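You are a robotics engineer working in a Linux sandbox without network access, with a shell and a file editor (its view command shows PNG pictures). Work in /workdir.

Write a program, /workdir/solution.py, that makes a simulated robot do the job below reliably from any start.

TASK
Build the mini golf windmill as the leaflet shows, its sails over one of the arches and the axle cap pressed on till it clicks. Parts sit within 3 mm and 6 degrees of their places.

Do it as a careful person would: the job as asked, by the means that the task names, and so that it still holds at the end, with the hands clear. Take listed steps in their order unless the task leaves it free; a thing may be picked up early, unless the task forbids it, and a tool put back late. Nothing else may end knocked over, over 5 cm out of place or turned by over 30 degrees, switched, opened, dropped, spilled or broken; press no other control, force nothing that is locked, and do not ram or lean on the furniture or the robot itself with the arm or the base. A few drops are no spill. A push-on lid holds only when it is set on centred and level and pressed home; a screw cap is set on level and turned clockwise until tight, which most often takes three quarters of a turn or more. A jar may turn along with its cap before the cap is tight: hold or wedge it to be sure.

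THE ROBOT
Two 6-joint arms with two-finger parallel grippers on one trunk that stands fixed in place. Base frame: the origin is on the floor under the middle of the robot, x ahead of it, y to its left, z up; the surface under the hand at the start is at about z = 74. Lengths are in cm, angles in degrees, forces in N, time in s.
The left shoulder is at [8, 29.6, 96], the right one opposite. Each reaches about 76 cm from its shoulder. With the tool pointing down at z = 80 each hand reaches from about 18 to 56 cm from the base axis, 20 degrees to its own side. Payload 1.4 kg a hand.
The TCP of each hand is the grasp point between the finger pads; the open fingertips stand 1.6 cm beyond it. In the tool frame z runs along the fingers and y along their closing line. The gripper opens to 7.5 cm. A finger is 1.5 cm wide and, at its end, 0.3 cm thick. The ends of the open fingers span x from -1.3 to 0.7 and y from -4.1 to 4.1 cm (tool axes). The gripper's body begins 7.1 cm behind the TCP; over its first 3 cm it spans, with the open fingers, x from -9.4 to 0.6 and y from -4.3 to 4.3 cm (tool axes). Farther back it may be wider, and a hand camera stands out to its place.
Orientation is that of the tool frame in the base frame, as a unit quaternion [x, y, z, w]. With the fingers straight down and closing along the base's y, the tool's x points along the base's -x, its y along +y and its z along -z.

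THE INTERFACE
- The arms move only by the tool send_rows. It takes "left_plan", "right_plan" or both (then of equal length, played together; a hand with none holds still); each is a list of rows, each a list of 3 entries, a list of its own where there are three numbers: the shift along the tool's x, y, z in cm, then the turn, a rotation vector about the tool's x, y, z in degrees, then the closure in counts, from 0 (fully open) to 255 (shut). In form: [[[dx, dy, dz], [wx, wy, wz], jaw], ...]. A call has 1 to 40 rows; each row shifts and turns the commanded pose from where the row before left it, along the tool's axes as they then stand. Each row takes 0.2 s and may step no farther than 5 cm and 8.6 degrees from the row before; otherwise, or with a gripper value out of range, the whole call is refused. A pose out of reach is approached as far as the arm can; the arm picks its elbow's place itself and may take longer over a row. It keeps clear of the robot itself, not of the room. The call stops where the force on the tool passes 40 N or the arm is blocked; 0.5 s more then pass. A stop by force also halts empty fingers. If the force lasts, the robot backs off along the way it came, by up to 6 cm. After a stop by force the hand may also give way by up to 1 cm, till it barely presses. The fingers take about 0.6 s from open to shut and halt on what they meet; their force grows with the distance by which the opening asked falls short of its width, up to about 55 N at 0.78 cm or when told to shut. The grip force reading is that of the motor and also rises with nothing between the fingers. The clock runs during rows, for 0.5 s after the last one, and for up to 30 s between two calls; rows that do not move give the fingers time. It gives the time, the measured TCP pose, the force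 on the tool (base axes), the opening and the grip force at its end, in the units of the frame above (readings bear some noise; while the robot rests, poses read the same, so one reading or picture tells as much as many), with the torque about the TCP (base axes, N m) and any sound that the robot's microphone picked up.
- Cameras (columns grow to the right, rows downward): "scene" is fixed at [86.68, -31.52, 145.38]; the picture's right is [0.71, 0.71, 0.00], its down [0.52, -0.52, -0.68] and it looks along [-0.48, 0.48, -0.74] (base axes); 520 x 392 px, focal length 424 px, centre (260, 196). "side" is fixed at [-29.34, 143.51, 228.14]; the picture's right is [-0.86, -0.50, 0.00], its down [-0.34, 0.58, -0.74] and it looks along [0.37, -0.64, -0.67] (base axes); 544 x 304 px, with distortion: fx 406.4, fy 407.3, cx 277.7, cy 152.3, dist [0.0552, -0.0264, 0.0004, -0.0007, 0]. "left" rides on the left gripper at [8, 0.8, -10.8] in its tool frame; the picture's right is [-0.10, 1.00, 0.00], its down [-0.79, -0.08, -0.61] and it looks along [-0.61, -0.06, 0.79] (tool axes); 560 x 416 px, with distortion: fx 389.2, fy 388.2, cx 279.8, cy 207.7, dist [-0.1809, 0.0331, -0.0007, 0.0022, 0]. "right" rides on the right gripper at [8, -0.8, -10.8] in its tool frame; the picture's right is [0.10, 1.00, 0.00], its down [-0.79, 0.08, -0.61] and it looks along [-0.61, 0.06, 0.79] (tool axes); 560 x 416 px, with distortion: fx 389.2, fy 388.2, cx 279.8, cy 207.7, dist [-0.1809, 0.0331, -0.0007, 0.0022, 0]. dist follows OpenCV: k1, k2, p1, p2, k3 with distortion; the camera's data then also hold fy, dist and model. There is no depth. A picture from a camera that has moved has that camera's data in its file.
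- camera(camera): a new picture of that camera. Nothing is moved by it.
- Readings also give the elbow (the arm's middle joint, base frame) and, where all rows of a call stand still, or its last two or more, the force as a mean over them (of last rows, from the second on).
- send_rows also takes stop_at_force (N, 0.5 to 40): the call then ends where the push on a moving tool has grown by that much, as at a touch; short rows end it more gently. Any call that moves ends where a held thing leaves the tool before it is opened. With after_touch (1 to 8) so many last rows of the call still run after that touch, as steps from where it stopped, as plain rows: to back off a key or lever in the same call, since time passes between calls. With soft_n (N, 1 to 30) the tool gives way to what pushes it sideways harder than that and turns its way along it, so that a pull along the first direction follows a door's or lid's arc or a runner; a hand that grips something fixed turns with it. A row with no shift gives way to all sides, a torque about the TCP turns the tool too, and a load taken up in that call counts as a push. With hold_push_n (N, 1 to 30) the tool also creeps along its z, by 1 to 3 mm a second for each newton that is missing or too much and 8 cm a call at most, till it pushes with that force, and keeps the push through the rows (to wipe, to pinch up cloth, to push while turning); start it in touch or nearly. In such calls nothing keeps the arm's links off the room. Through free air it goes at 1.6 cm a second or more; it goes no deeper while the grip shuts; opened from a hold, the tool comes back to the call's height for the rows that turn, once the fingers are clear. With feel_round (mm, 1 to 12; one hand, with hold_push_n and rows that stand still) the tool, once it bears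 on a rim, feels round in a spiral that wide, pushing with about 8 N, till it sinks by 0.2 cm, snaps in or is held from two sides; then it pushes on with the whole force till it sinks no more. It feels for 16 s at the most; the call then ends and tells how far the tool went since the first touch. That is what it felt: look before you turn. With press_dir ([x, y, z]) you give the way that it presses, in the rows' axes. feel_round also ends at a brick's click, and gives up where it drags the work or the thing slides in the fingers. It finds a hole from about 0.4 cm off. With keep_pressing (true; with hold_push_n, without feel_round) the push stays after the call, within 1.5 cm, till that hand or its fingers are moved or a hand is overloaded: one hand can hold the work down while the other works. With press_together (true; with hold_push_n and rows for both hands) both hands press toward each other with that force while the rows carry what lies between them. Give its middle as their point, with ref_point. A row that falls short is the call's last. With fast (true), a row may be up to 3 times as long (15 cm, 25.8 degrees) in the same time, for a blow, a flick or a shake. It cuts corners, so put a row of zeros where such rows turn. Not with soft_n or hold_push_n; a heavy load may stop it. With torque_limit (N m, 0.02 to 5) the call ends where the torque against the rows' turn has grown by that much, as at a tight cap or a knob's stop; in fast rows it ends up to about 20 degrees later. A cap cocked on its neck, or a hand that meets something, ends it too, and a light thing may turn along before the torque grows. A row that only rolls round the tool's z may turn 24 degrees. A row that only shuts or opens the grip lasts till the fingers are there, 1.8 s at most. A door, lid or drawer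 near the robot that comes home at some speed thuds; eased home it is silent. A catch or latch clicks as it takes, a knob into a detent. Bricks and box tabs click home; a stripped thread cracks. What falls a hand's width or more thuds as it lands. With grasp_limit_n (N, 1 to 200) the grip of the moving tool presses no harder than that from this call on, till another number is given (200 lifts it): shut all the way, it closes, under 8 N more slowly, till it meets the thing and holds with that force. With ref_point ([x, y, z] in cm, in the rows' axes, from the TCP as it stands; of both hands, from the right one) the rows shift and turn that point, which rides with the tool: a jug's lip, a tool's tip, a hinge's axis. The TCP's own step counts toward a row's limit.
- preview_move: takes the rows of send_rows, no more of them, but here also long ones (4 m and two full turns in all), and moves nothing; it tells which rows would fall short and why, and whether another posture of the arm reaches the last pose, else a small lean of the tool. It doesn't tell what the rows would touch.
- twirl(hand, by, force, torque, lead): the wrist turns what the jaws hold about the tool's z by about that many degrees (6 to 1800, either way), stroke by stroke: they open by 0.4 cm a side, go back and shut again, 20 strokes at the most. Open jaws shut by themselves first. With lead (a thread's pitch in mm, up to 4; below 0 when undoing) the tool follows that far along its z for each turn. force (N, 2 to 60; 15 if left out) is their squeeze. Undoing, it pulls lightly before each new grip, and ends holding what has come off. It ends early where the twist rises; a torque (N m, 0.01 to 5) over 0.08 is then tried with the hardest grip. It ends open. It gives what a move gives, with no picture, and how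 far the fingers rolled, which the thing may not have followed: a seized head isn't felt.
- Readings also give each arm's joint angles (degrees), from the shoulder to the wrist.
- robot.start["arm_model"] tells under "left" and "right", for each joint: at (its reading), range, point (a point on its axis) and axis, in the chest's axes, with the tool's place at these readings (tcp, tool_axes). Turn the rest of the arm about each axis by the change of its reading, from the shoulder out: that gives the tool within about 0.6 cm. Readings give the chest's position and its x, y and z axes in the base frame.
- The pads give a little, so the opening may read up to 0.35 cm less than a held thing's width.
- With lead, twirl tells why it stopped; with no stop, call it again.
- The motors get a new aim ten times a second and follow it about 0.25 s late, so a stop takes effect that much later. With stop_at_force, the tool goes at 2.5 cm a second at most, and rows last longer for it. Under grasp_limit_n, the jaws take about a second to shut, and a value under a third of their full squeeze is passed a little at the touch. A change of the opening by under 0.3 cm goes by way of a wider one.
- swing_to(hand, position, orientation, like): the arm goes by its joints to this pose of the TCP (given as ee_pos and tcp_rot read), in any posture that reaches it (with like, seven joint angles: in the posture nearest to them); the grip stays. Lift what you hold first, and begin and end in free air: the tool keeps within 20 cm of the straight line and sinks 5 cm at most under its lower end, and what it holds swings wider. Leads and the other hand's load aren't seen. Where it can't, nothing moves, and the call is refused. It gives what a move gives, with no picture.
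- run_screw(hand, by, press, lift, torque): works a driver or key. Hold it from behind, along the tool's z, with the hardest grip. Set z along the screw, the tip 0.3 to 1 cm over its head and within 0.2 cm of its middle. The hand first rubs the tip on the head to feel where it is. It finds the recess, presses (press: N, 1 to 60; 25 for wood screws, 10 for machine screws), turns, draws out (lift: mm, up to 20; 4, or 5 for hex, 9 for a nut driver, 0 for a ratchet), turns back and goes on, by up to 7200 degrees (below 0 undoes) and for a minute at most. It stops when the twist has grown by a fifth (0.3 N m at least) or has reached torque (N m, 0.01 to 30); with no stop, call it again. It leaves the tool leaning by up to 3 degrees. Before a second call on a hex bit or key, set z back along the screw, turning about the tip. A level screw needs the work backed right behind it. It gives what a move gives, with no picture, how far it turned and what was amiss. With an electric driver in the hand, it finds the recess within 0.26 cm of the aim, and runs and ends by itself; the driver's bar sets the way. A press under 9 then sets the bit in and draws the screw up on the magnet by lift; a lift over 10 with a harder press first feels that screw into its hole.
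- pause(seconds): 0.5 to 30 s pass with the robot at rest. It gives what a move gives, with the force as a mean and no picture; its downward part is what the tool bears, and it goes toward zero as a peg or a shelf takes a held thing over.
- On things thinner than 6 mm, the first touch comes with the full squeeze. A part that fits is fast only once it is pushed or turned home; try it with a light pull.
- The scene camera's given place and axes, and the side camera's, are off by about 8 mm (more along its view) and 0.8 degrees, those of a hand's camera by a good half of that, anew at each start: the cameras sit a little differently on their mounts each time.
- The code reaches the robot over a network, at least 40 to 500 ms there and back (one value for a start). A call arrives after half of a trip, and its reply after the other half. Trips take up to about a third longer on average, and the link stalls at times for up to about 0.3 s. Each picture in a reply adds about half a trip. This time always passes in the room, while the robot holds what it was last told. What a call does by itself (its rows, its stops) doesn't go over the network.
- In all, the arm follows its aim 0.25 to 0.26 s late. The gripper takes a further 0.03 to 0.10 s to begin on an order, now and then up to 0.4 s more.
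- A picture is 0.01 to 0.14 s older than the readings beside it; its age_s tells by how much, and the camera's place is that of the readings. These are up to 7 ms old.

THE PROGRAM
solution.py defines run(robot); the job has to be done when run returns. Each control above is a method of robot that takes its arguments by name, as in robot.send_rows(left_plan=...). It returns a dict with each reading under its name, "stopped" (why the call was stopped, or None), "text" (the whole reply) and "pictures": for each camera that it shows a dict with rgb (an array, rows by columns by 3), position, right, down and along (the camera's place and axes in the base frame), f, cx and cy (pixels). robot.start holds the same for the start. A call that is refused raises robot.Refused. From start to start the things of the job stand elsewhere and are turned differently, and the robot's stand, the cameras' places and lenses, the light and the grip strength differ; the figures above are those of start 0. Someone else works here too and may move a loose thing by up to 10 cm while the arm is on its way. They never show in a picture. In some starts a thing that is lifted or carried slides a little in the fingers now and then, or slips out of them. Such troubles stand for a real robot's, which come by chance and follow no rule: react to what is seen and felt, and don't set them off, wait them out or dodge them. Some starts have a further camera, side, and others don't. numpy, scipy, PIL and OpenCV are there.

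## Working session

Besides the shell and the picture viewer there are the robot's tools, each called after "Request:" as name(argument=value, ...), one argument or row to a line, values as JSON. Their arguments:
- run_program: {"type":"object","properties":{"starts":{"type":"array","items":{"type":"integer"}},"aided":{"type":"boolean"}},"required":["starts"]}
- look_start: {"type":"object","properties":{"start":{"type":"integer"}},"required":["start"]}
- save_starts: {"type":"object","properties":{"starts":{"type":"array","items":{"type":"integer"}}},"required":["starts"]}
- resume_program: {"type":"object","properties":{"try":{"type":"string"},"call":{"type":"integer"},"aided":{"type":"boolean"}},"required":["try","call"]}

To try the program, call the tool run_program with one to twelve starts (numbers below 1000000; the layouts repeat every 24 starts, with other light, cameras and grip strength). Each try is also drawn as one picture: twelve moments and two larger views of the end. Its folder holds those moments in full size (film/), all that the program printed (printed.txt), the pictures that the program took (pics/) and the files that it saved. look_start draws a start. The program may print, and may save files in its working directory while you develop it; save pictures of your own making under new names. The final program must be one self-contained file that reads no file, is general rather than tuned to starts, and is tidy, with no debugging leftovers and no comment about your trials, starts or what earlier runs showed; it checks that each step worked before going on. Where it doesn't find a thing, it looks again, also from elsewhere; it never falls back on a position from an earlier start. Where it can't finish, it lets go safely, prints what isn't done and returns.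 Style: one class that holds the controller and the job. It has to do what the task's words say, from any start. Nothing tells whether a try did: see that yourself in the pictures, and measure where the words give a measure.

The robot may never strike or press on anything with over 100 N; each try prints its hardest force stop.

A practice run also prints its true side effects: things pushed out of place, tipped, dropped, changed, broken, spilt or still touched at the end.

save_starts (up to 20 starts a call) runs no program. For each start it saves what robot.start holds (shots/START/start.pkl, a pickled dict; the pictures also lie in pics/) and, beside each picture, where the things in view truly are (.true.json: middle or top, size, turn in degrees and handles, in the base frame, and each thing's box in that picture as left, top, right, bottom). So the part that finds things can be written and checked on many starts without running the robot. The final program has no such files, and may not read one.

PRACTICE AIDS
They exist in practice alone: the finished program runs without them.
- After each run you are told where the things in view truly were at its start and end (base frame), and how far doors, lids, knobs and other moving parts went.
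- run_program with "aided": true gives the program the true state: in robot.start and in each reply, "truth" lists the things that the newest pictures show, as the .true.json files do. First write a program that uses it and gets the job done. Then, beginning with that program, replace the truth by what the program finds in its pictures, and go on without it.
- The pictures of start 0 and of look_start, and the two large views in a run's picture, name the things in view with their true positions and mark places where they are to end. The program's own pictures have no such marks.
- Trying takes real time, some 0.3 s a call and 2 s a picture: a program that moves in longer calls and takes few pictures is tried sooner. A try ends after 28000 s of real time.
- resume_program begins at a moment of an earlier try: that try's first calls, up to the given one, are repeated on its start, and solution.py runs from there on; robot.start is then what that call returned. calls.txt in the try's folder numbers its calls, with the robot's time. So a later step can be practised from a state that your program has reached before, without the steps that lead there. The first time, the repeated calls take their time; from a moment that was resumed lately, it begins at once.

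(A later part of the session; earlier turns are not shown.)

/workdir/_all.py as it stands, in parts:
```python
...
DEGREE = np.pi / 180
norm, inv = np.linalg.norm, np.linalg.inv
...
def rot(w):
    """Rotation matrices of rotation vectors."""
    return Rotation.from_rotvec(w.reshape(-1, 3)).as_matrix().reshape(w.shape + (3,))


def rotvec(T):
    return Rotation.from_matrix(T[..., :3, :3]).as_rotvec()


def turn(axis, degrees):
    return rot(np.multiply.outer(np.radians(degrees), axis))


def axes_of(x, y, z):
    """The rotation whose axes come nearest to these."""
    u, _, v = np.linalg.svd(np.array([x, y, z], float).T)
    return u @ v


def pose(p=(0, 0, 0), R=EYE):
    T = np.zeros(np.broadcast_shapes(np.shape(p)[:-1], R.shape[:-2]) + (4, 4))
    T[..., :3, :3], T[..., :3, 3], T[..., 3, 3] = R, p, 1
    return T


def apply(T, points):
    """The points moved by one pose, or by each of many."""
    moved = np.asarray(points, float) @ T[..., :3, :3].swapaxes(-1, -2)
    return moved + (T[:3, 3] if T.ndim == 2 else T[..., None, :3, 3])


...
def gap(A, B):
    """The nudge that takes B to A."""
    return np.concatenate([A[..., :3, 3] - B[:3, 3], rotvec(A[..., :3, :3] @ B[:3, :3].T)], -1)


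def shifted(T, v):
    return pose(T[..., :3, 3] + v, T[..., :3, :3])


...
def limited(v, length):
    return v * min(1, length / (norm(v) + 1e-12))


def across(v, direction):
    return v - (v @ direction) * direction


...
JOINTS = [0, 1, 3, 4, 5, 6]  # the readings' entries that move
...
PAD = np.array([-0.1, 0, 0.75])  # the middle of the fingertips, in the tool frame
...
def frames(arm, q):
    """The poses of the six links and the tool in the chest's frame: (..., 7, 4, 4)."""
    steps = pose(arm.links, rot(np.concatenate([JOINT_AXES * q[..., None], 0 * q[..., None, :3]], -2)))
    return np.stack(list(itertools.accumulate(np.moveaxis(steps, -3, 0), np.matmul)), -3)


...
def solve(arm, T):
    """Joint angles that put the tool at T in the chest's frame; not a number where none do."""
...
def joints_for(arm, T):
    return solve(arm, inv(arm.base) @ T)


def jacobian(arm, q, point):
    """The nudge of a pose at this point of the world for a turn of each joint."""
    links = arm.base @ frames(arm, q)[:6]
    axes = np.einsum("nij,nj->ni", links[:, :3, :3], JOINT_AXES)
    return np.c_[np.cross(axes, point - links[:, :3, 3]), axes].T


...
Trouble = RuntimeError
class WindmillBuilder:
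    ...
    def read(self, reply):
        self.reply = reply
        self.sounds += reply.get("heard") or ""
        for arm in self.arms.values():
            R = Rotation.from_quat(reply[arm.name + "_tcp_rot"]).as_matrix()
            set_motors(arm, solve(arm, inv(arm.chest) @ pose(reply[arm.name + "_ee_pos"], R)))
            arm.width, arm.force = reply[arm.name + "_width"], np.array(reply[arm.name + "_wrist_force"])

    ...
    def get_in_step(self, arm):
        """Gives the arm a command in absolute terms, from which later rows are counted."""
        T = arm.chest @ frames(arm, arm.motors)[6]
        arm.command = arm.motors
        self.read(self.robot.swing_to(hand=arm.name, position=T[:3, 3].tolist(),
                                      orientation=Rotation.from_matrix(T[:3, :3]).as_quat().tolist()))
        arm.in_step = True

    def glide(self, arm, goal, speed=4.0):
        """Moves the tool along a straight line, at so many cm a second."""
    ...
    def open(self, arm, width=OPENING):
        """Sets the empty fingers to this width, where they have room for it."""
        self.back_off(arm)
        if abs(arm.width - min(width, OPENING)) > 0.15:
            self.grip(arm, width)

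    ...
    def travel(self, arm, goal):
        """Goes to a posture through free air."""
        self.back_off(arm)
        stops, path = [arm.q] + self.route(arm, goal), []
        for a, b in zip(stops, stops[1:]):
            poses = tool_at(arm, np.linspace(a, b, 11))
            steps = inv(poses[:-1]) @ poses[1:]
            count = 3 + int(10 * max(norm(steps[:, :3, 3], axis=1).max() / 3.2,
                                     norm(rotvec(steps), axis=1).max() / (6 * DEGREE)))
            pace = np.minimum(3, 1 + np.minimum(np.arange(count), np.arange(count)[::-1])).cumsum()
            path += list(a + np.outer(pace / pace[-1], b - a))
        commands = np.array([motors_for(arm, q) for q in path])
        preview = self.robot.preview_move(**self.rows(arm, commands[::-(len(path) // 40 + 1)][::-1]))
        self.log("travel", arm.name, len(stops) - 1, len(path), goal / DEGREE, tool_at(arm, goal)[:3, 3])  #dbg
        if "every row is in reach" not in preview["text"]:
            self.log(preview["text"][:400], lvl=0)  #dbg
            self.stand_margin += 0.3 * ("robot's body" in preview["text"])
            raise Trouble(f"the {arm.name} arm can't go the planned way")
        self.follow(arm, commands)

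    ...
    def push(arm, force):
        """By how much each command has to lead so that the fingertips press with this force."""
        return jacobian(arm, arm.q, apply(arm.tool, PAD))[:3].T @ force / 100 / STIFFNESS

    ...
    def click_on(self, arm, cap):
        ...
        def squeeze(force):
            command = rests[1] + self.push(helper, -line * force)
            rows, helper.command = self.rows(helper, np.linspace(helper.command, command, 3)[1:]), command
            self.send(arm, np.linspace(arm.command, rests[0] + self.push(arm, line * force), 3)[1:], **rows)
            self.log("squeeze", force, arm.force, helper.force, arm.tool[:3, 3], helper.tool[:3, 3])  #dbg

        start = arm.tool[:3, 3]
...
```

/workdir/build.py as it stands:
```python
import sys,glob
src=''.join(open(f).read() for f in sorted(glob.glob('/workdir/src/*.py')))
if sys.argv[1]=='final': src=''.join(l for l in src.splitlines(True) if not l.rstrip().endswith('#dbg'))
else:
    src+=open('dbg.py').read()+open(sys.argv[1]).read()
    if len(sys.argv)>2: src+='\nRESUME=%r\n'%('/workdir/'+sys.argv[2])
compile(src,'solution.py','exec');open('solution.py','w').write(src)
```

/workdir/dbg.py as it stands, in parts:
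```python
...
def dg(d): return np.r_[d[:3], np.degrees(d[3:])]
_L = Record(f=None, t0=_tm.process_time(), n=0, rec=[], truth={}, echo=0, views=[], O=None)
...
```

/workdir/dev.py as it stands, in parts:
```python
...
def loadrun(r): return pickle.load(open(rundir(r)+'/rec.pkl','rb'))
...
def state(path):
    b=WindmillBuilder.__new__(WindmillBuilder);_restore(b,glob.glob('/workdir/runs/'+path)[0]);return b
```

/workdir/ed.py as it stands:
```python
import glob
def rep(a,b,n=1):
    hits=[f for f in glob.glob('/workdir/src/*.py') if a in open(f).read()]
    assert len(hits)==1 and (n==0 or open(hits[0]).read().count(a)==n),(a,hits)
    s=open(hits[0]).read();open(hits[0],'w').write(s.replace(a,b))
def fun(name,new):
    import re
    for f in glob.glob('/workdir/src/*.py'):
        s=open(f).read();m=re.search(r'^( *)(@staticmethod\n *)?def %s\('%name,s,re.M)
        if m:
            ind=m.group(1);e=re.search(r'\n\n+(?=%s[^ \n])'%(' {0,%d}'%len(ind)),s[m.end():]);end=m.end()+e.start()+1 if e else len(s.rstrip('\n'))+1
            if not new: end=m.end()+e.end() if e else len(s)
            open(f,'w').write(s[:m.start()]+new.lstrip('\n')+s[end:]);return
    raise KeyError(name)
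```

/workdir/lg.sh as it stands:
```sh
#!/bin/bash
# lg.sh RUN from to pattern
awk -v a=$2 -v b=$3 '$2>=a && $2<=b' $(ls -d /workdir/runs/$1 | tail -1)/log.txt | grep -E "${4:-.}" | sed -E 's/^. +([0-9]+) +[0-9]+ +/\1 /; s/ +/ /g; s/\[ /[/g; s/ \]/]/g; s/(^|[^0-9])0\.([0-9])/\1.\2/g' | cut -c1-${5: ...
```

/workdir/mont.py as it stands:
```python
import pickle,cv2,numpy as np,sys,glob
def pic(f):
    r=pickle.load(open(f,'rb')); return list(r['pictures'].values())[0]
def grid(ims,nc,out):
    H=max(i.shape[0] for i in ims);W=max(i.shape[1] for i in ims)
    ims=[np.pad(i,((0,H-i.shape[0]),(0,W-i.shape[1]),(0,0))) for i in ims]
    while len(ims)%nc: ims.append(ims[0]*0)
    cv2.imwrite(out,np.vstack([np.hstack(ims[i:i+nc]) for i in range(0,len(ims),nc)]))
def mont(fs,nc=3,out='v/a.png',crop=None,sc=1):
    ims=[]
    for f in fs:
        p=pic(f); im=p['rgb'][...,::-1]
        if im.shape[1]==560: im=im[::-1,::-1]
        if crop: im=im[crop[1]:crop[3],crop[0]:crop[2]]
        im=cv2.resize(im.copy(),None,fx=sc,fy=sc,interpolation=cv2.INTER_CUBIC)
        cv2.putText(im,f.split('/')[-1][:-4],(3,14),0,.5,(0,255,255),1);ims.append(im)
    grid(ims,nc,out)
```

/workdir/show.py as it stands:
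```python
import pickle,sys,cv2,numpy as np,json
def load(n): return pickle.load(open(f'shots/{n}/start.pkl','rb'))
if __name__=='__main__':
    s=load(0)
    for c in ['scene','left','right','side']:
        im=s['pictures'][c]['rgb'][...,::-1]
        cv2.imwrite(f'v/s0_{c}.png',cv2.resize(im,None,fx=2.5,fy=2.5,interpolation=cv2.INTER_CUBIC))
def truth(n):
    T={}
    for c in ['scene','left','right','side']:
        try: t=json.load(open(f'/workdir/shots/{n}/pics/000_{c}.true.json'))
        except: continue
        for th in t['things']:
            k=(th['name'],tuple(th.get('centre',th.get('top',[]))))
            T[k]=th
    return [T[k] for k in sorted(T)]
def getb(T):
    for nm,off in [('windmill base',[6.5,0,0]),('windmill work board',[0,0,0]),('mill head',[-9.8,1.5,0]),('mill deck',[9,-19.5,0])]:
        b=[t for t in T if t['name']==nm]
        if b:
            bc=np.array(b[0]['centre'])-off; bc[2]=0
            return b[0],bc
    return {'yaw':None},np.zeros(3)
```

```bash
cd /workdir && python3 - <<'E'
from ed import *
fun('rows','''
    @staticmethod
    def rows(arm, commands):
        """Rows of tool steps for these commands, rounded as the robot rounds them, and their sum."""
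        aim, rows = arm.aim, []
        for T in frames(arm, commands)[:, 6]:
            step = inv(aim) @ T
            shift, spin = step[:3, 3].round(2), np.degrees(rotvec(step)).round(2)
            rows.append([shift.tolist(), spin.tolist(), arm.jaw])
            aim = aim @ pose(shift, rot(np.radians(spin)))
        return rows, aim
''')
fun('send','''
    def send(self, *plans, **options):
        """Sends each arm, in pairs of arm and commands, through its commands for the motors."""
        for start in range(0, len(plans[1]), 40):
            for arm, commands in zip(plans[::2], plans[1::2]):
                low, high = arm.limits + [[DEGREE], [-DEGREE]]
                chunk = np.clip(commands[start:start + 40], np.maximum(low, [-9, -9, 18 * DEGREE, -9, -9, -9]), high)
                options[arm.name + "_plan"], aim = self.rows(arm, chunk)
                arm.in_step, arm.aim, arm.command = False, aim, chunk[-1]
            self.read(self.robot.send_rows(**options))
            self.log("send", arm.name, len(chunk), "lag", (arm.command - arm.motors) / DEGREE, "F", arm.force, "w", arm.width, self.reply["stopped"], lvl=2)  #dbg
            if self.reply["stopped"]:
                raise Trouble(f"a move was stopped: {self.reply['stopped']}")
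            for arm in plans[::2]:
                arm.in_step = True
''')
rep('''        T = arm.chest @ frames(arm, arm.motors)[6]
        arm.command = arm.motors
''','''        arm.command, arm.aim = arm.motors, frames(arm, arm.motors)[6]
        T = arm.chest @ arm.aim
''')
rep('''        preview = self.robot.preview_move(**self.rows(arm, commands[::-(len(path) // 40 + 1)][::-1]))
''','''        sketch = self.rows(arm, commands[::-(len(path) // 40 + 1)][::-1])[0]
        preview = self.robot.preview_move(**{arm.name + "_plan": sketch})
''')
rep('''            command = rests[1] + self.push(helper, -line * force)
            rows, helper.command = self.rows(helper, np.linspace(helper.command, command, 3)[1:]), command
            self.send(arm, np.linspace(arm.command, rests[0] + self.push(arm, line * force), 3)[1:], **rows)
''','''            self.send(arm, np.linspace(arm.command, rests[0] + self.push(arm, line * force), 3)[1:],
                      helper, np.linspace(helper.command, rests[1] + self.push(helper, -line * force), 3)[1:])
''')
E
cat > m6.py <<'E'
def main(b):
    arm = b.arms["left"]; b.get_in_step(arm)
    b.glide(arm, shifted(arm.tool, -4 * X))
    for j in range(5):
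        for step, n, rows in ((.1, 16, 1), (-.1, 16, 1), (.25, 10, 1), (-.25, 10, 4)):
            step *= (.5, 1, 1, 1.6, 1.6)[j]; out = []
            for i in range(n):
                b.send(arm, np.linspace(arm.command, arm.command + np.eye(6)[j] * step * DEGREE, rows + 1)[1:])
E
python3 build.py m6.py runs/017_start1/state_spacer.pkl
```

```text
(no output)
```

Request:
resume_program(
  try="017_start1",
  call=549,
)

```text
start 1: the program ran to its end; ended at 979 s after 262 calls; force stops 0; side effects: mill spacer is still touched; picture: runs/020_start1/film.png
truly, at the start (base frame, cm): plain mill wall middle [47.0, 12.0, 80.0], turned 0.0 degrees; arched mill wall middle [28.5, 9.0, 78.7], turned -90.0 degrees; plain mill wall middle [47.0, 6.0, 80.0], turned 0.0 degrees; arched mill wall middle [34.5, 9.0, 78.7], turned -90.0 degrees; mill deck middle [48.0, -30.5, 76.0], turned -90.0 degrees; tower tube middle [31.4, -2.3, 79.1], turned 89.0 degrees; mill head middle [29.2, -9.5, 78.9], turned -90.0 degrees; cork spacer middle [32.1, -17.8, 75.4], turned 10.0 degrees; sail cross middle [32.5, -30.0, 75.5], turned -90.0 degrees; yellow axle cap middle [24.2, -4.1, 75.2], turned 98.0 degrees; green long-sleeved shirt middle [38.1, 30.1, 76.6], its own corners (two of the hem, then the upper outer ends) [[33.5, 29.5, 74.3], [33.0, 33.9, 74.1], [40.6, 36.2, 75.6], [46.0, 26.5, 74.4]], the middle of its top edge [41.4, 39.9, 74.2], 17% lying open; windmill base middle [45.5, -11.0, 75.5], turned -90.0 degrees; windmill work board middle [39.0, -11.0, 75.5], turned -90.0 degrees; red t-shirt middle [35.2, -53.0, 76.2], its own corners (two of the hem, then the upper outer ends) [[30.1, -55.4, 74.3], [35.6, -52.4, 74.2], [38.4, -59.2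, 74.1], [30.8, -41.5, 74.1]], the middle of its top edge [39.7, -49.5, 74.2], 22% lying open; windmill leaflet middle [68.6, -15.5, 87.3], turned -99.0 degrees
truly, at the end (base frame, cm): plain mill wall middle [45.5, -7.2, 80.2], turned 0.0 degrees; arched mill wall middle [42.3, -11.0, 80.1], turned -90.0 degrees; plain mill wall middle [45.6, -14.8, 80.2], turned 0.0 degrees; arched mill wall middle [48.7, -11.0, 80.1], turned -90.0 degrees; mill deck middle [45.6, -11.1, 85.3], turned -90.0 degrees; tower tube middle [45.6, -11.1, 89.0], turned 30.0 degrees; mill head middle [43.4, -11.1, 95.3], turned -88.0 degrees; cork spacer middle [31.7, -11.5, 95.2], turned -87.0 degrees; sail cross middle [32.5, -30.0, 75.5], turned -90.0 degrees; yellow axle cap middle [24.2, -4.1, 75.2], turned 98.0 degrees; windmill work board middle [39.0, -11.0, 75.5], turned -90.0 degrees; windmill base middle [45.5, -11.0, 75.5], turned -90.0 degrees; windmill leaflet middle [68.6, -15.5, 87.3], turned -99.0 degrees
```

```bash
cd /workdir
python3 - <<'E'
exec(open('dev.py').read())
R=loadrun('020_start1')[0];side='left';arm=state('017_start1/state_spacer.pkl').arms['left']
i=2
r=R[i][2];T=pose(r[side+'_ee_pos'],Rotation.from_quat(r[side+'_tcp_rot']).as_matrix());q=solve(arm,inv(arm.chest)@T)
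arm.base=arm.chest;J=jacobian(arm,q,T[:3,3])[:3]*DEGREE;print(J)
for j in range(5):
    for step,n,rows in ((.1, 16, 1), (-.1, 16, 1), (.25, 10, 1), (-.25, 10, 4)):
        step *= (.5, 1, 1, 1.6, 1.6)[j];P=np.array([R[k][2]['left_ee_pos'] for k in range(i,i+n+1)]);i+=n
        d=np.diff(P,axis=0);m=d@J[:,j]/norm(J[:,j])**2
        print(j,'%.2f'%step,'move',(m*100).round().astype(int),'cumlag',((step-m).cumsum()*100).round().astype(int),'resid %.3f'%(d-np.outer(m,J[:,j])).std())
E
```

```text
[[ 0.72 -0.   -0.08 -0.01 -0.08  0.  ]
 [ 0.42  0.01  0.4   0.05 -0.28 -0.02]
 [-0.   -0.76 -0.52 -0.26 -0.06  0.07]]
0 0.05 move [ 4 12  0  8  7  1  9  0  1  4 16  0  7  0  1  1] cumlag [ 1 -6 -1 -4 -6 -1 -5  0  4  5 -6 -1 -3  2  7 11] resid 0.014
0 -0.05 move [  0   0  -1  -5  -2  -5  -5  -7   0   7 -10   0  -8 -10  -1 -15] cumlag [ -5 -10 -14 -14 -17 -17 -18 -16 -20 -32 -27 -32 -29 -24 -28 -19] resid 0.029
0 0.12 move [11 15 15  3 10 20 15 15  0 13] cumlag [ 1 -1 -3  7  9  1 -1 -3  9  9] resid 0.037
0 -0.12 move [ -2 -14 -13   1 -23  -6 -11 -18 -15 -12] cumlag [-10  -9  -9 -22 -12 -19 -20 -15 -13 -13] resid 0.018
1 0.10 move [ 4  0 11  9 24  0 16 11  1 17  1 16  0 18 20  0] cumlag [ 6 16 15 16  2 12  6  6 15  7 16 10 20 12  2 12] resid 0.016
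1 -0.10 move [ -1  -1  -8  -4  -5  -7 -13  -3  -1 -12 -15 -13 -16 -12 -11  -7] cumlag [ -9 -17 -19 -25 -30 -34 -30 -38 -46 -44 -40 -37 -31 -29 -28 -32] resid 0.014
1 0.25 move [ 5  9 21 28 16 36 22 30 20 29] cumlag [20 35 39 37 46 35 38 32 37 33] resid 0.021
1 -0.25 move [ -5  -4 -34 -20 -14 -33 -27 -24 -33 -12] cumlag [-20 -41 -31 -37 -47 -39 -37 -39 -31 -44] resid 0.023
2 0.10 move [18  0 -1  8 14 18 -1  8 13 21  5 -3 -1 13 19 10] cumlag [-8  2 13 15 11  3 14 16 12  1  7 20 31 28 18 18] resid 0.012
2 -0.10 move [ -3  -5  -1   3 -15 -22 -21  -6  -2  -9 -15 -10  -8  -2 -14 -11] cumlag [ -7 -12 -20 -34 -29 -17  -6  -9 -17 -18 -13 -13 -15 -23 -19 -18] resid 0.027
2 0.25 move [ 4 18 25 21 27 24 29 19 22 22] cumlag [21 27 28 32 30 31 27 33 36 39] resid 0.012
2 -0.25 move [ -5 -28   0 -42 -35  -5 -21 -48 -14 -18] cumlag [-20 -17 -42 -25 -14 -34 -38 -15 -25 -33] resid 0.033
3 0.16 move [-4  4  0  3 -4 11 -3  4 12 12  5 99 34  4  3 -1] cumlag [ 20  33  49  62  81  87 106 117 121 125 137  54  36  48  61  78] resid 0.013
3 -0.16 move [ -4  20  -1 -11  -2 -10  -4   3  -9  -4  -4 -31 -20  -2 -25  -5] cumlag [ -12  -48  -63  -67  -81  -87 -100 -119 -126 -138 -150 -135 -131 -145 -136 -147] resid 0.020
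3 0.40 move [-11   4   7   4  21  12  40  24  42 118] cumlag [ 51  87 120 157 176 204 204 220 218 140] resid 0.011
3 -0.40 move [  4  -4 -32  -8 -23 -35 -97  -5 -40 -21] cumlag [ -44  -80  -88 -120 -137 -142  -86 -121 -120 -140] resid 0.020
4 0.16 move [11 -1  2 -1 16  3 -1 36 11 31 13 13 27  4  9 24] cumlag [ 5 22 37 54 54 67 83 64 68 53 56 58 47 59 65 57] resid 0.032
4 -0.16 move [  0  -7  -2  -4   1  -2  -1 -41  13 -19 -22  -3 -14 -15 -35 -14] cumlag [ -16  -25  -39  -51  -68  -82  -97  -72 -100  -98  -92 -105 -106 -107  -88  -89] resid 0.032
4 0.40 move [17  2 28 40 25 33 52 27 40 28] cumlag [ 23  61  73  73  88  95  83  96  96 107] resid 0.031
4 -0.40 move [ -2  -2  -9 -48 -10 -57 -28 -30 -53 -62] cumlag [ -38  -77 -108 -100 -130 -113 -125 -135 -122 -100] resid 0.036
```

```bash
cd /workdir && python3 - <<'E'
exec(open('dev.py').read())
R=loadrun('020_start1')[0];side='left';arm=state('017_start1/state_spacer.pkl').arms['left']
C=[];P=[];Q=[];F=[]
for i,(k,kw,r) in enumerate(R):
    if k=='swing_to': cmd=pose(kw['position'],Rotation.from_quat(kw['orientation']).as_matrix())
    if k=='send_rows':
        for row in kw.get(side+'_plan',[]): cmd=cmd@pose(row[0],rot(np.radians(row[1])))
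        C.append(cmd[:3,3]);P.append(r['left_ee_pos']);Q.append(np.array(r['left_joint angles'])[JOINTS]);F.append(r['left_wrist_force']+r['left_torque'])
C,P,Q,F=map(np.array,(C,P,Q,F))
print(np.bincount((P*100).round().astype(int).ravel()%10))
for i in list(range(0,34))+list(range(156,176)): print(i,C[i],P[i],Q[i],F[i])
E
```

```text
[ 57  85  90  88 100  77  73  59  76  78]
0 [ 30.26 -11.11  95.7 ] [ 30.24 -11.32  95.45] [ 78.4  30.7 126.1 -54.5 138.8 -91.2] [ 0.2  -2.3  -1.3   0.05  0.    0.  ]
1 [ 30.29 -11.09  95.69] [ 30.24 -11.26  95.42] [ 78.4  30.7 126.1 -54.5 139.  -91.2] [ 0.8  -3.   -1.7   0.04  0.   -0.03]
2 [ 30.32 -11.07  95.7 ] [ 30.31 -11.18  95.41] [ 78.3  30.7 126.2 -54.5 139.  -91.2] [ 0.8  -2.3  -1.5   0.04 -0.01 -0.01]
3 [ 30.36 -11.05  95.7 ] [ 30.31 -11.18  95.41] [ 78.3  30.7 126.2 -54.6 139.  -91.2] [ 0.   -2.3  -1.6   0.06 -0.03 -0.03]
4 [ 30.41 -11.02  95.69] [ 30.37 -11.15  95.42] [ 78.2  30.7 126.2 -54.6 139.  -91.2] [ 0.2  -1.4  -0.9   0.02 -0.02 -0.02]
5 [ 30.44 -11.01  95.7 ] [ 30.42 -11.12  95.46] [ 78.1  30.6 126.2 -54.6 139.  -91.2] [ 0.4  -2.3  -2.9   0.03 -0.01  0.  ]
6 [ 30.48 -10.98  95.7 ] [ 30.42 -11.11  95.47] [ 78.1  30.6 126.2 -54.6 139.  -91.2] [ 0.4  -1.8  -3.2   0.02 -0.02  0.  ]
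7 [ 30.51 -10.96  95.69] [ 30.48 -11.07  95.46] [ 78.1  30.6 126.3 -54.6 139.  -91.2] [ 0.5  -1.3  -1.7   0.07 -0.01 -0.01]
8 [ 30.54 -10.94  95.7 ] [ 30.48 -11.07  95.46] [ 78.1  30.6 126.2 -54.5 139.  -91.2] [-0.2  -0.4  -1.7   0.02  0.02 -0.02]
9 [ 30.58 -10.92  95.7 ] [ 30.49 -11.07  95.47] [ 78.1  30.6 126.2 -54.5 139.  -91.2] [ 0.   -0.7  -1.   -0.02  0.01 -0.03]
10 [ 30.61 -10.9   95.69] [ 30.51 -11.04  95.48] [ 78.   30.6 126.3 -54.5 139.  -91.2] [ 0.9  -2.8  -2.    0.05 -0.04 -0.02]
11 [ 30.64 -10.88  95.7 ] [ 30.62 -10.96  95.47] [ 77.8  30.6 126.3 -54.6 139.  -91.2] [ 0.6  -3.1  -1.4   0.01 -0.01 -0.03]
12 [ 30.69 -10.86  95.7 ] [ 30.62 -10.96  95.47] [ 77.8  30.6 126.3 -54.6 139.  -91.2] [ 0.6  -2.1  -0.9   0.01  0.   -0.04]
13 [ 30.73 -10.83  95.69] [ 30.66 -10.92  95.48] [ 77.8  30.5 126.3 -54.6 139.  -91.2] [ 0.4  -3.2  -2.9   0.05  0.   -0.02]
14 [ 30.76 -10.81  95.69] [ 30.66 -10.92  95.48] [ 77.8  30.5 126.3 -54.6 139.  -91.2] [ 1.3  -3.2  -1.4   0.02  0.06 -0.03]
15 [ 30.79 -10.79  95.7 ] [ 30.66 -10.91  95.48] [ 77.8  30.5 126.3 -54.6 139.  -91.2] [ 0.7  -2.5  -2.   -0.01  0.01 -0.04]
16 [ 30.83 -10.77  95.69] [ 30.69 -10.94  95.46] [ 77.8  30.5 126.3 -54.6 139.  -91.2] [ 0.3  -1.   -2.   -0.04 -0.02 -0.03]
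17 [ 30.79 -10.79  95.7 ] [ 30.69 -10.94  95.47] [ 77.7  30.5 126.3 -54.6 139.  -91.2] [ 0.4   0.4  -1.5   0.    0.02 -0.01]
18 [ 30.76 -10.81  95.69] [ 30.69 -10.94  95.47] [ 77.7  30.5 126.3 -54.6 139.  -91.2] [ 1.1 -0.7 -0.9  0.   0.   0. ]
19 [ 30.73 -10.83  95.69] [ 30.69 -10.95  95.48] [ 77.7  30.5 126.3 -54.6 139.  -91.2] [ 0.3  -0.8  -1.6  -0.01  0.01 -0.02]
20 [ 30.69 -10.86  95.7 ] [ 30.65 -10.97  95.5 ] [ 77.8  30.5 126.3 -54.5 139.  -91.1] [ 0.7  -0.5  -2.    0.02  0.   -0.02]
21 [ 30.64 -10.88  95.7 ] [ 30.64 -10.98  95.51] [ 77.8  30.5 126.3 -54.5 139.1 -91.1] [-0.7  -1.4  -1.3   0.01  0.   -0.02]
22 [ 30.61 -10.9   95.69] [ 30.59 -10.98  95.56] [ 77.9  30.5 126.3 -54.5 139.1 -91.1] [ 0.6  -0.4  -2.8  -0.02  0.04 -0.03]
23 [ 30.58 -10.92  95.7 ] [ 30.55 -10.99  95.54] [ 78.   30.5 126.2 -54.5 139.2 -91.1] [ 0.1  -0.2  -0.6   0.01  0.02 -0.03]
24 [ 30.54 -10.94  95.7 ] [ 30.52 -11.05  95.63] [ 78.   30.5 126.1 -54.5 139.3 -91.1] [ 0.9   0.5  -1.4   0.03 -0.03 -0.03]
25 [ 30.51 -10.96  95.69] [ 30.51 -11.04  95.63] [ 78.1  30.5 126.1 -54.5 139.3 -91.1] [ 1.4  -0.6  -1.6  -0.01 -0.07 -0.05]
26 [ 30.48 -10.98  95.7 ] [ 30.56 -11.01  95.78] [ 78.   30.2 126.2 -54.5 139.3 -90.7] [ 0.2  -2.   -1.9   0.01  0.03 -0.01]
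27 [ 30.44 -11.01  95.7 ] [ 30.47 -11.02  95.74] [ 78.1  30.2 126.2 -54.5 139.3 -90.6] [-0.1  -1.1  -0.7  -0.03  0.01 -0.03]
28 [ 30.41 -11.02  95.69] [ 30.47 -11.02  95.74] [ 78.1  30.2 126.2 -54.5 139.3 -90.6] [ 1.   -1.2  -1.2  -0.03 -0.01 -0.03]
29 [ 30.36 -11.05  95.7 ] [ 30.42 -11.07  95.74] [ 78.2  30.2 126.2 -54.4 139.3 -90.6] [-0.2  -1.1  -2.1   0.    0.01  0.02]
30 [ 30.32 -11.07  95.7 ] [ 30.34 -11.1   95.72] [ 78.3  30.2 126.2 -54.4 139.3 -90.6] [ 0.3  -0.5   0.   -0.03 -0.05  0.  ]
31 [ 30.29 -11.09  95.69] [ 30.33 -11.1   95.72] [ 78.3  30.2 126.2 -54.4 139.3 -90.6] [ 1.   -0.4  -1.1  -0.01  0.01 -0.05]
32 [ 30.26 -11.12  95.7 ] [ 30.23 -11.17  95.69] [ 78.4  30.2 126.2 -54.4 139.3 -90.6] [ 0.1   0.3  -0.3  -0.02 -0.01 -0.03]
33 [ 30.34 -11.06  95.7 ] [ 30.3  -11.1   95.71] [ 78.3  30.2 126.2 -54.4 139.3 -90.6] [ 0.5   0.1  -0.3   0.01  0.   -0.04]
156 [ 30.26 -11.12  95.7 ] [ 30.25 -11.04  95.61] [ 78.4  30.2 126.4 -54.3 139.3 -90.6] [ 0.6   1.8  -0.5  -0.04 -0.01  0.04]
157 [ 30.25 -11.1   95.65] [ 30.25 -11.05  95.62] [ 78.4  30.2 126.4 -54.3 139.3 -90.6] [ 0.5   1.3  -1.6   0.    0.01  0.02]
158 [ 30.25 -11.1   95.61] [ 30.24 -11.05  95.61] [ 78.4  30.2 126.4 -54.3 139.3 -90.6] [-0.5   0.4  -0.2   0.02  0.   -0.02]
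159 [ 30.25 -11.09  95.57] [ 30.24 -11.05  95.61] [ 78.4  30.2 126.4 -54.3 139.3 -90.6] [ 0.1   0.6  -0.1   0.01  0.   -0.03]
160 [ 30.25 -11.08  95.53] [ 30.23 -11.06  95.6 ] [ 78.4  30.2 126.4 -54.3 139.3 -90.6] [ 0.2   0.1   0.   -0.04  0.01  0.02]
161 [ 30.25 -11.07  95.49] [ 30.23 -11.06  95.61] [ 78.4  30.2 126.4 -54.3 139.3 -90.6] [-0.3   0.7  -0.5  -0.01 -0.03 -0.03]
162 [ 30.25 -11.06  95.46] [ 30.22 -11.07  95.58] [ 78.4  30.2 126.4 -54.3 139.3 -90.6] [ 0.    1.6   0.9  -0.04 -0.04 -0.01]
163 [ 30.24 -11.05  95.42] [ 30.22 -11.06  95.59] [ 78.4  30.2 126.4 -54.2 139.3 -90.6] [ 1.    0.    0.7  -0.04 -0.03  0.  ]
164 [ 30.24 -11.04  95.37] [ 30.22 -11.05  95.58] [ 78.4  30.2 126.4 -54.2 139.3 -90.6] [-0.2  -0.5  -0.5  -0.05 -0.02 -0.01]
165 [ 30.24 -11.03  95.33] [ 30.22 -11.04  95.55] [ 78.4  30.2 126.4 -54.1 139.3 -90.6] [ 0.2  -1.4   0.2  -0.05 -0.01  0.  ]
166 [ 30.24 -11.02  95.29] [ 30.23 -11.03  95.52] [ 78.4  30.2 126.4 -54.1 139.3 -90.6] [ 0.4  -0.6   0.6  -0.05  0.    0.  ]
167 [ 30.24 -11.01  95.25] [ 30.22 -11.02  95.51] [ 78.4  30.2 126.4 -54.1 139.3 -90.6] [-0.2  -0.7  -0.1  -0.07 -0.02  0.  ]
168 [ 30.24 -11.    95.21] [ 30.21 -11.04  95.24] [ 78.4  30.2 126.2 -52.5 139.3 -90.6] [-0.2   0.   -2.1  -0.02 -0.02  0.  ]
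169 [ 30.23 -10.99  95.17] [ 30.22 -10.99  95.16] [ 78.4  30.2 126.2 -52.3 139.3 -90.6] [-0.5   0.4   0.2   0.03 -0.03 -0.02]
170 [ 30.23 -10.98  95.13] [ 30.22 -10.99  95.15] [ 78.4  30.2 126.3 -52.3 139.3 -90.6] [-0.2  -1.2  -0.3   0.    0.01 -0.02]
171 [ 30.23 -10.97  95.09] [ 30.21 -11.    95.14] [ 78.4  30.2 126.2 -52.3 139.3 -90.6] [ 0.2   1.5  -1.   -0.03 -0.02  0.  ]
172 [ 30.23 -10.96  95.05] [ 30.21 -11.01  95.14] [ 78.4  30.2 126.2 -52.3 139.3 -90.6] [ 0.5   0.9  -0.4  -0.04 -0.01 -0.01]
173 [ 30.23 -10.97  95.09] [ 30.21 -11.01  95.15] [ 78.4  30.2 126.2 -52.3 139.3 -90.6] [ 0.2   0.4  -0.5   0.    0.01 -0.01]
174 [ 30.23 -10.98  95.13] [ 30.21 -10.95  95.11] [ 78.4  30.2 126.3 -52.3 139.3 -90.6] [ 0.3  -1.6   0.9   0.   -0.03  0.  ]
175 [ 30.23 -10.99  95.17] [ 30.19 -10.97  95.11] [ 78.4  30.2 126.3 -52.3 139.3 -90.6] [-0.7   0.9  -0.1   0.04 -0.02 -0.01]
```

```bash
cd /workdir && cat > m6.py <<'E'
def main(b):
    rng = np.random.default_rng(1)
    def step(arm, goal, way, stride, mode, gain, rows=1):
        miss = gap(goal @ pose(PAD), arm.tool @ pose(PAD)); J = jacobian(arm, arm.q, apply(arm.tool, PAD))
        fix = limited(gain * across(miss[:3], way), 0.15)
        if mode == "cart": d = np.linalg.solve(J, np.r_[fix + way * stride, 0, 0, 0])
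        if mode == "big": d = np.linalg.solve(J, np.r_[way * stride, 0, 0, 0]) + np.r_[np.linalg.solve(J[:3, :3], fix), 0, 0, 0]
        if mode == "lock": d = np.r_[np.linalg.solve(J[:3, :3], fix + way * stride), 0, 0, 0]
        b.send(arm, np.linspace(arm.command, arm.command + d, rows + 1)[1:])
        miss = gap(goal @ pose(PAD), arm.tool @ pose(PAD)); b.log(mode, "%.2f" % stride, dg(miss), (arm.command - arm.motors) / DEGREE)
        return miss[:3] @ way, norm(across(miss[:3], way)), norm(miss[3:]) / DEGREE
    L, R = b.arms["left"], b.arms["right"]
    for a in (L, R): b.get_in_step(a)
    PL = shifted(L.tool, -2 * X); b.glide(L, PL)
    PR = pose([4, -22, 12], axes_of(-X, Y, -Z) @ turn(Y, -20)); b.travel(R, joints_for(R, PR))
    for arm, P, way in ((L, PL, X), (R, PR, -Z)):
        for far, near, gain, rows in (("cart", "cart", .5, 1), ("big", "big", .6, 1), ("big", "lock", .6, 1), ("big", "lock", .6, 3)):
            out = []
            for k in range(10):
                goal = shifted(P, rng.normal(0, .3, 3))
                b.glide(arm, shifted(goal, -2 * way + rng.normal(0, .2, 3))); n0 = _L.n
                ahead = 2
                while ahead > .75: ahead, side, tilt = step(arm, goal, way, .3, far, gain, rows)
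                goal = shifted(goal, rng.normal(0, .05, 3))
                for i in range(16):
                    ahead, side, tilt = step(arm, goal, way, np.clip(.5 * (ahead - .12), 0, .2), near, gain, rows)
                    if ahead < .18 and side < .05: break
                a0, s0 = ahead, side; m0 = across(gap(goal @ pose(PAD), arm.tool @ pose(PAD))[:3], way)
                ahead, side, tilt = step(arm, goal, way, .4, near, gain, rows)
                m1 = across(gap(goal @ pose(PAD), arm.tool @ pose(PAD))[:3], way)
                out.append([_L.n - n0, a0, s0, ahead, side, norm(m0 + (m1 - m0) * min(1, a0 / (a0 - ahead))), tilt])
            out = np.array(out); print(arm.name, far, near, gain, rows, out.mean(0), out.max(0))
E
python3 build.py m6.py runs/017_start1/state_spacer.pkl
```

```text
(no output)
```

Request:
resume_program(
  try="017_start1",
  call=549,
)

```text
start 1: the program ran to its end; ended at 1777 s after 966 calls; force stops 0; side effects: mill spacer is still touched; picture: runs/021_start1/film.png
truly, at the start (base frame, cm): plain mill wall middle [47.0, 12.0, 80.0], turned 0.0 degrees; arched mill wall middle [28.5, 9.0, 78.7], turned -90.0 degrees; plain mill wall middle [47.0, 6.0, 80.0], turned 0.0 degrees; arched mill wall middle [34.5, 9.0, 78.7], turned -90.0 degrees; mill deck middle [48.0, -30.5, 76.0], turned -90.0 degrees; tower tube middle [31.4, -2.3, 79.1], turned 89.0 degrees; mill head middle [29.2, -9.5, 78.9], turned -90.0 degrees; cork spacer middle [32.1, -17.8, 75.4], turned 10.0 degrees; sail cross middle [32.5, -30.0, 75.5], turned -90.0 degrees; yellow axle cap middle [24.2, -4.1, 75.2], turned 98.0 degrees; green long-sleeved shirt middle [38.1, 30.1, 76.6], its own corners (two of the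 hem, then the upper outer ends) [[33.5, 29.5, 74.3], [33.0, 33.9, 74.1], [40.6, 36.2, 75.6], [46.0, 26.5, 74.4]], the middle of its top edge [41.4, 39.9, 74.2], 17% lying open; windmill base middle [45.5, -11.0, 75.5], turned -90.0 degrees; windmill work board middle [39.0, -11.0, 75.5], turned -90.0 degrees; red t-shirt middle [35.2, -53.0, 76.2], its own corners (two of the hem, then the upper outer ends) [[30.1, -55.4, 74.3], [35.6, -52.4, 74.2], [38.4, -59.2, 74.1], [30.8, -41.5, 74.1]], the middle of its top edge [39.7, -49.5, 74.2], 22% lying open; windmill leaflet middle [68.6, -15.5, 87.3], turned -99.0 degrees
truly, at the end (base frame, cm): plain mill wall middle [45.5, -7.2, 80.2], turned 0.0 degrees; arched mill wall middle [42.3, -11.0, 80.1], turned -90.0 degrees; plain mill wall middle [45.6, -14.8, 80.2], turned 0.0 degrees; arched mill wall middle [48.7, -11.0, 80.1], turned -90.0 degrees; mill deck middle [45.6, -11.1, 85.3], turned -90.0 degrees; tower tube middle [45.6, -11.1, 89.0], turned 30.0 degrees; mill head middle [43.4, -11.1, 95.3], turned -88.0 degrees; cork spacer middle [33.4, -11.2, 95.1], turned -86.0 degrees; sail cross middle [32.5, -30.0, 75.5], turned -90.0 degrees; yellow axle cap middle [24.2, -4.1, 75.2], turned 98.0 degrees; windmill work board middle [39.0, -11.0, 75.5], turned -90.0 degrees; windmill base middle [45.5, -11.0, 75.5], turned -90.0 degrees; red t-shirt middle [35.2, -53.0, 76.2], its own corners (two of the hem, then the upper outer ends) [[30.1, -55.4, 74.3], [35.6, -52.4, 74.2], [38.4, -59.2, 74.1], [30.8, -41.5, 74.1]], the middle of its top edge [39.7, -49.5, 74.2], 22% lying open; folded t-shirt middle [61.1, -50.0, 77.1], turned -89.0 degrees; folded t-shirt middle [61.0, -50.9, 75.0], turned -91.0 degrees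; windmill leaflet middle [68.6, -15.5, 87.3], turned -99.0 degrees
left cart cart 0.5 1 [12.2   0.12  0.03 -0.29  0.1   0.04  0.46] [15.    0.15  0.05 -0.26  0.16  0.08  1.27]
left big big 0.6 1 [11.4   0.11  0.03 -0.28  0.1   0.03  0.49] [16.    0.17  0.05 -0.2   0.15  0.07  0.76]
left big lock 0.6 1 [11.4   0.09  0.04 -0.27  0.15  0.05  1.14] [15.    0.15  0.05 -0.14  0.33  0.11  1.59]
left big lock 0.6 3 [11.3   0.12  0.03 -0.26  0.13  0.04  1.24] [17.    0.16  0.05 -0.19  0.31  0.08  1.56]
right cart cart 0.5 1 [10.1   0.11  0.03 -0.24  0.06  0.03  0.39] [14.    0.18  0.05 -0.17  0.1   0.07  0.77]
right big big 0.6 1 [10.1   0.09  0.03 -0.24  0.06  0.03  0.32] [13.    0.17  0.04 -0.12  0.11  0.06  0.86]
right big lock 0.6 1 [10.6   0.1   0.03 -0.28  0.08  0.03  1.15] [20.    0.17  0.05 -0.23  0.11  0.05  1.79]
right big lock 0.6 3 [11.    0.1   0.04 -0.28  0.13  0.04  1.27] [16.    0.17  0.05 -0.22  0.32  0.07  1.89]
```

```bash
cd /workdir
./lg.sh 017_start7 0 290 'board|look|mount|confirm|gripped|measure|sits|TROUBLE' 190 | head -70
```

```text
2 board scene [49.07 -6.3 75.29] [-.28 .21 .08] .37 .92/362
2 board side [48.99 -5.44 73.52] [-.11 .09 -.14] .35 .91/255
11 look scene .93 of 550 [-.51 -.38 -.88 .21 -.27 .02] #10
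11 look side .83 of 138 [-.84 -.75 .26 -.05 -.64 .05] #11
15 look left .91 of 610 [1.01 .21 -.01 .22 .24 1.22] #15
15 mount left .98 [-.6 -.49 -.05 .12 -.53 .07]
19 look left .94 of 430 [.04 .01 -.07 .1 -.1 .17] #19
19 mount left .98 [-.6 -.49 -.05 .15 -.56 .05]
23 look left .98 of 521 [.01 -.16 .08 -.26 -.02 -.13] #23
23 mount left .97 [-.6 -.49 -.05 .16 -.57 .06]
27 look left .97 of 525 [.03 -.1 .04 -.06 -.08 -.03] #27
33 look right .90 of 269 [-.24 .23 .42 -.96 -.3 -.56] #33
33 mount right 1.0 [.56 .2 -.45 -.1 .31 -0.]
37 look right .97 of 446 [-.15 -.11 -.14 -.23 -.19 -.06] #37
37 mount right .98 [.55 .18 -.46 -.16 .36 -.07]
41 look right 1.00 of 103 [-.04 .18 .13 .3 -.27 .23] #41
41 mount right 1.0 [.54 .17 -.45 -.13 .4 -.1]
45 look right 1.00 of 78 [.06 .06 -.04 .26 .18 .07] #45
52 look left .92 of 361 [.04 -.07 -.07 -.43 .13 -.26] #52
52 confirm first plain wall .92/82 [8.02 17.01 2.15] est-true [0. .03 -.05] true [8. 17. 6.] tilt 0 yaw .0
60 look left .95 of 432 [.06 .03 -.06 .01 .08 .02] #60
60 confirm first plain wall .92/99 [7.97 17.04 2.21] est-true [-.05 .03 .01] true [8. 17. 6.] tilt 0 yaw .0
64 gripped .57 29.0 [.05 .05 -.03 -.17 .11 .2]
72 look left .97 of 375 [-.27 -.03 -.21 .18 0. -.03] #71
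72 look right .96 of 720 [-.03 .04 .11 .09 .23 .09] #72
72 measure first plain wall .96/196 [-.22 -.14 3.16 -.5 .15 -.97] slid [.05 .05 -.07 -.08 .14 .15] est-true [-.02 .07 -.01] true [6.3 -4. 9.4] tilt 1 yaw -1.0
79 look left .99 of 388 [-.05 -.02 -.01 .08 .09 -.08] #78
79 look right .94 of 715 [.02 .01 -.01 .05 .05 .04] #79
79 measure first plain wall .98/198 [-.18 .15 1.76 .45 .24 -.53] slid [-0. -.01 .01 -.02 -.14 .04] est-true [.04 -.03 .09] true [6.3 -3.7 7.9] tilt 1 yaw .0
85 look left .98 of 381 [.03 .02 -0. .09 .11 .07] #84
85 look right .96 of 693 [0. .01 -.01 .04 .04 .04] #85
85 measure first plain wall .98/194 [-.03 .06 1.17 .13 .11 -.53] slid [-.01 -.01 .01 .37 -.01 .11] est-true [-.01 0. -0.] true [6.5 -3.8 7.4] tilt 1 yaw .0
98 look left .97 of 377 [-.11 -.1 -0. -.02 -.06 -.14] #97
98 look right .96 of 675 [.01 .01 0. -.06 .03 .06] #98
98 measure first plain wall .97/194 [.51 -.29 1.16 -.14 -1.87 .12] slid [-0. -.03 -.02 .01 -.02 .11] est-true [.07 -.01 .07] true [6.8 -4.1 7.3] tilt 2 yaw 1.0
106 look left .97 of 365 [-.07 -.02 .02 .14 0. -.02] #105
106 look right .95 of 709 [0. .01 -0. -.04 .03 .06] #106
106 measure first plain wall .98/186 [-.05 -.08 2.93 -.15 .02 -.07] slid [.01 .03 0. -.13 .17 -.18] est-true [.07 .02 .05] true [6.4 -3.9 9.1] tilt 0 yaw .0
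112 look left .99 of 392 [.02 .03 -.06 .13 .07 .01] #111
112 look right .96 of 688 [.01 .01 -.01 -.01 .03 .07] #112
112 measure first plain wall .98/202 [-.25 .22 1.45 .58 .67 .33] slid [.01 .02 .03 -.26 .02 -.03] est-true [.02 .01 .09] true [6.3 -3.7 7.6] tilt 1 yaw 1.0
117 look left .98 of 384 [.03 .02 .01 .01 .05 .09] #116
117 look right .97 of 683 [-.01 .01 -.02 .05 .02 -.09] #117
117 measure first plain wall .97/194 [-.07 -.01 1.25 -.03 .28 -.1] slid [-.01 -.03 -0. .41 -.09 .11] est-true [.07 -.07 .07] true [6.4 -3.8 7.4] tilt 1 yaw 1.0
123 look left .97 of 379 [.01 .02 -.07 .03 .07 .01] #122
123 look right .96 of 679 [-.01 -0. -.01 .06 -.01 -.06] #123
123 measure first plain wall .97/184 [-.01 .01 .41 -.08 .08 -.18] slid [0. -.04 .02 .21 -.05 .1] est-true [.01 -.05 .05] true [6.5 -3.8 6.6] tilt 0 yaw 1.0
128 look left .96 of 378 [.03 .03 .04 -.05 -.05 .11] #127
128 look right .96 of 684 [0. -.01 0. -.03 .01 .04] #128
128 measure first plain wall .96/186 [-.02 .01 .1 .01 .03 -.15] slid [-.02 .04 -.02 -.1 -.02 -.02] est-true [-0. -.07 .04] true [6.5 -3.8 6.3] tilt 0 yaw 1.0
134 look left .95 of 293 [-.05 -.03 .06 .01 -.06 -.02] #133
134 look right .96 of 713 [-0. 0. -0. .01 .02 .04] #134
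134 sits first plain wall .95/195 [.01 .07 .59] est-true [.02 -.06 .06] true [6.5 -3.8 6.2] tilt 0 yaw 1.0
141 look left .94 of 156 [-.02 -.08 -.06 -.09 .11 -.08] #141
141 confirm second plain wall .90/74 [7.99 23.07 2.14] est-true [-.02 .05 -.06] true [8. 23. 6.] tilt 0 yaw .0
150 look left .94 of 202 [.03 .07 .03 -.02 -.11 .32] #150
150 confirm second plain wall .94/94 [7.99 23.08 2.14] est-true [.01 .04 -.06] true [8. 23. 6.] tilt 0 yaw .0
154 gripped .57 27.9 [.05 -.09 -.05 .17 .26 -.19]
162 look left .93 of 349 [-.04 -0. .05 .04 .02 -.23] #161
162 look right .92 of 905 [-.01 .08 .06 .13 -0. -.07] #162
162 measure second plain wall .91/175 [.01 -.2 3.09 -.8 -.84 -1.18] slid [.09 .01 .01 .12 -.43 .26] est-true [-.01 .06 .02] true [6.4 3.6 9.3] tilt 1 yaw -1.0
170 look left .96 of 380 [-.04 -.02 -.03 -.06 .01 -.15] #169
170 look right .94 of 904 [-.04 .02 -0. .06 .1 -.09] #170
170 measure second plain wall .94/175 [-.11 .01 1.71 -.15 .17 -.34] slid [.02 -.01 -.01 0. .03 -.07] est-true [.06 .12 .04] true [6.3 3.7 7.9] tilt 0 yaw .0
175 look left .96 of 375 [.04 .06 -0. -0. -.01 .05] #174
175 look right .94 of 903 [-0. -.01 0. -.06 -.06 .01] #175
175 measure second plain wall .97/173 [-.11 .21 1.37 .24 .22 .1] slid [-0. .02 -.01 .06 .05 .01] est-true [.06 .07 .01] true [6.3 3.9 7.6] tilt 0 yaw 1.0
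183 look left .94 of 358 [.03 .08 -.1 .04 .08 .1] #182
183 look right .95 of 911 [-0. -.01 .01 .05 .11 .08] #183
183 measure second plain wall .94/172 [.01 .16 2.36 .29 .2 .12] slid [-.02 0. .06 -.05 -.12 -.07] est-true [.06 .01 .01] true [6.4 3.9 8.6] tilt 0 yaw 1.0
```

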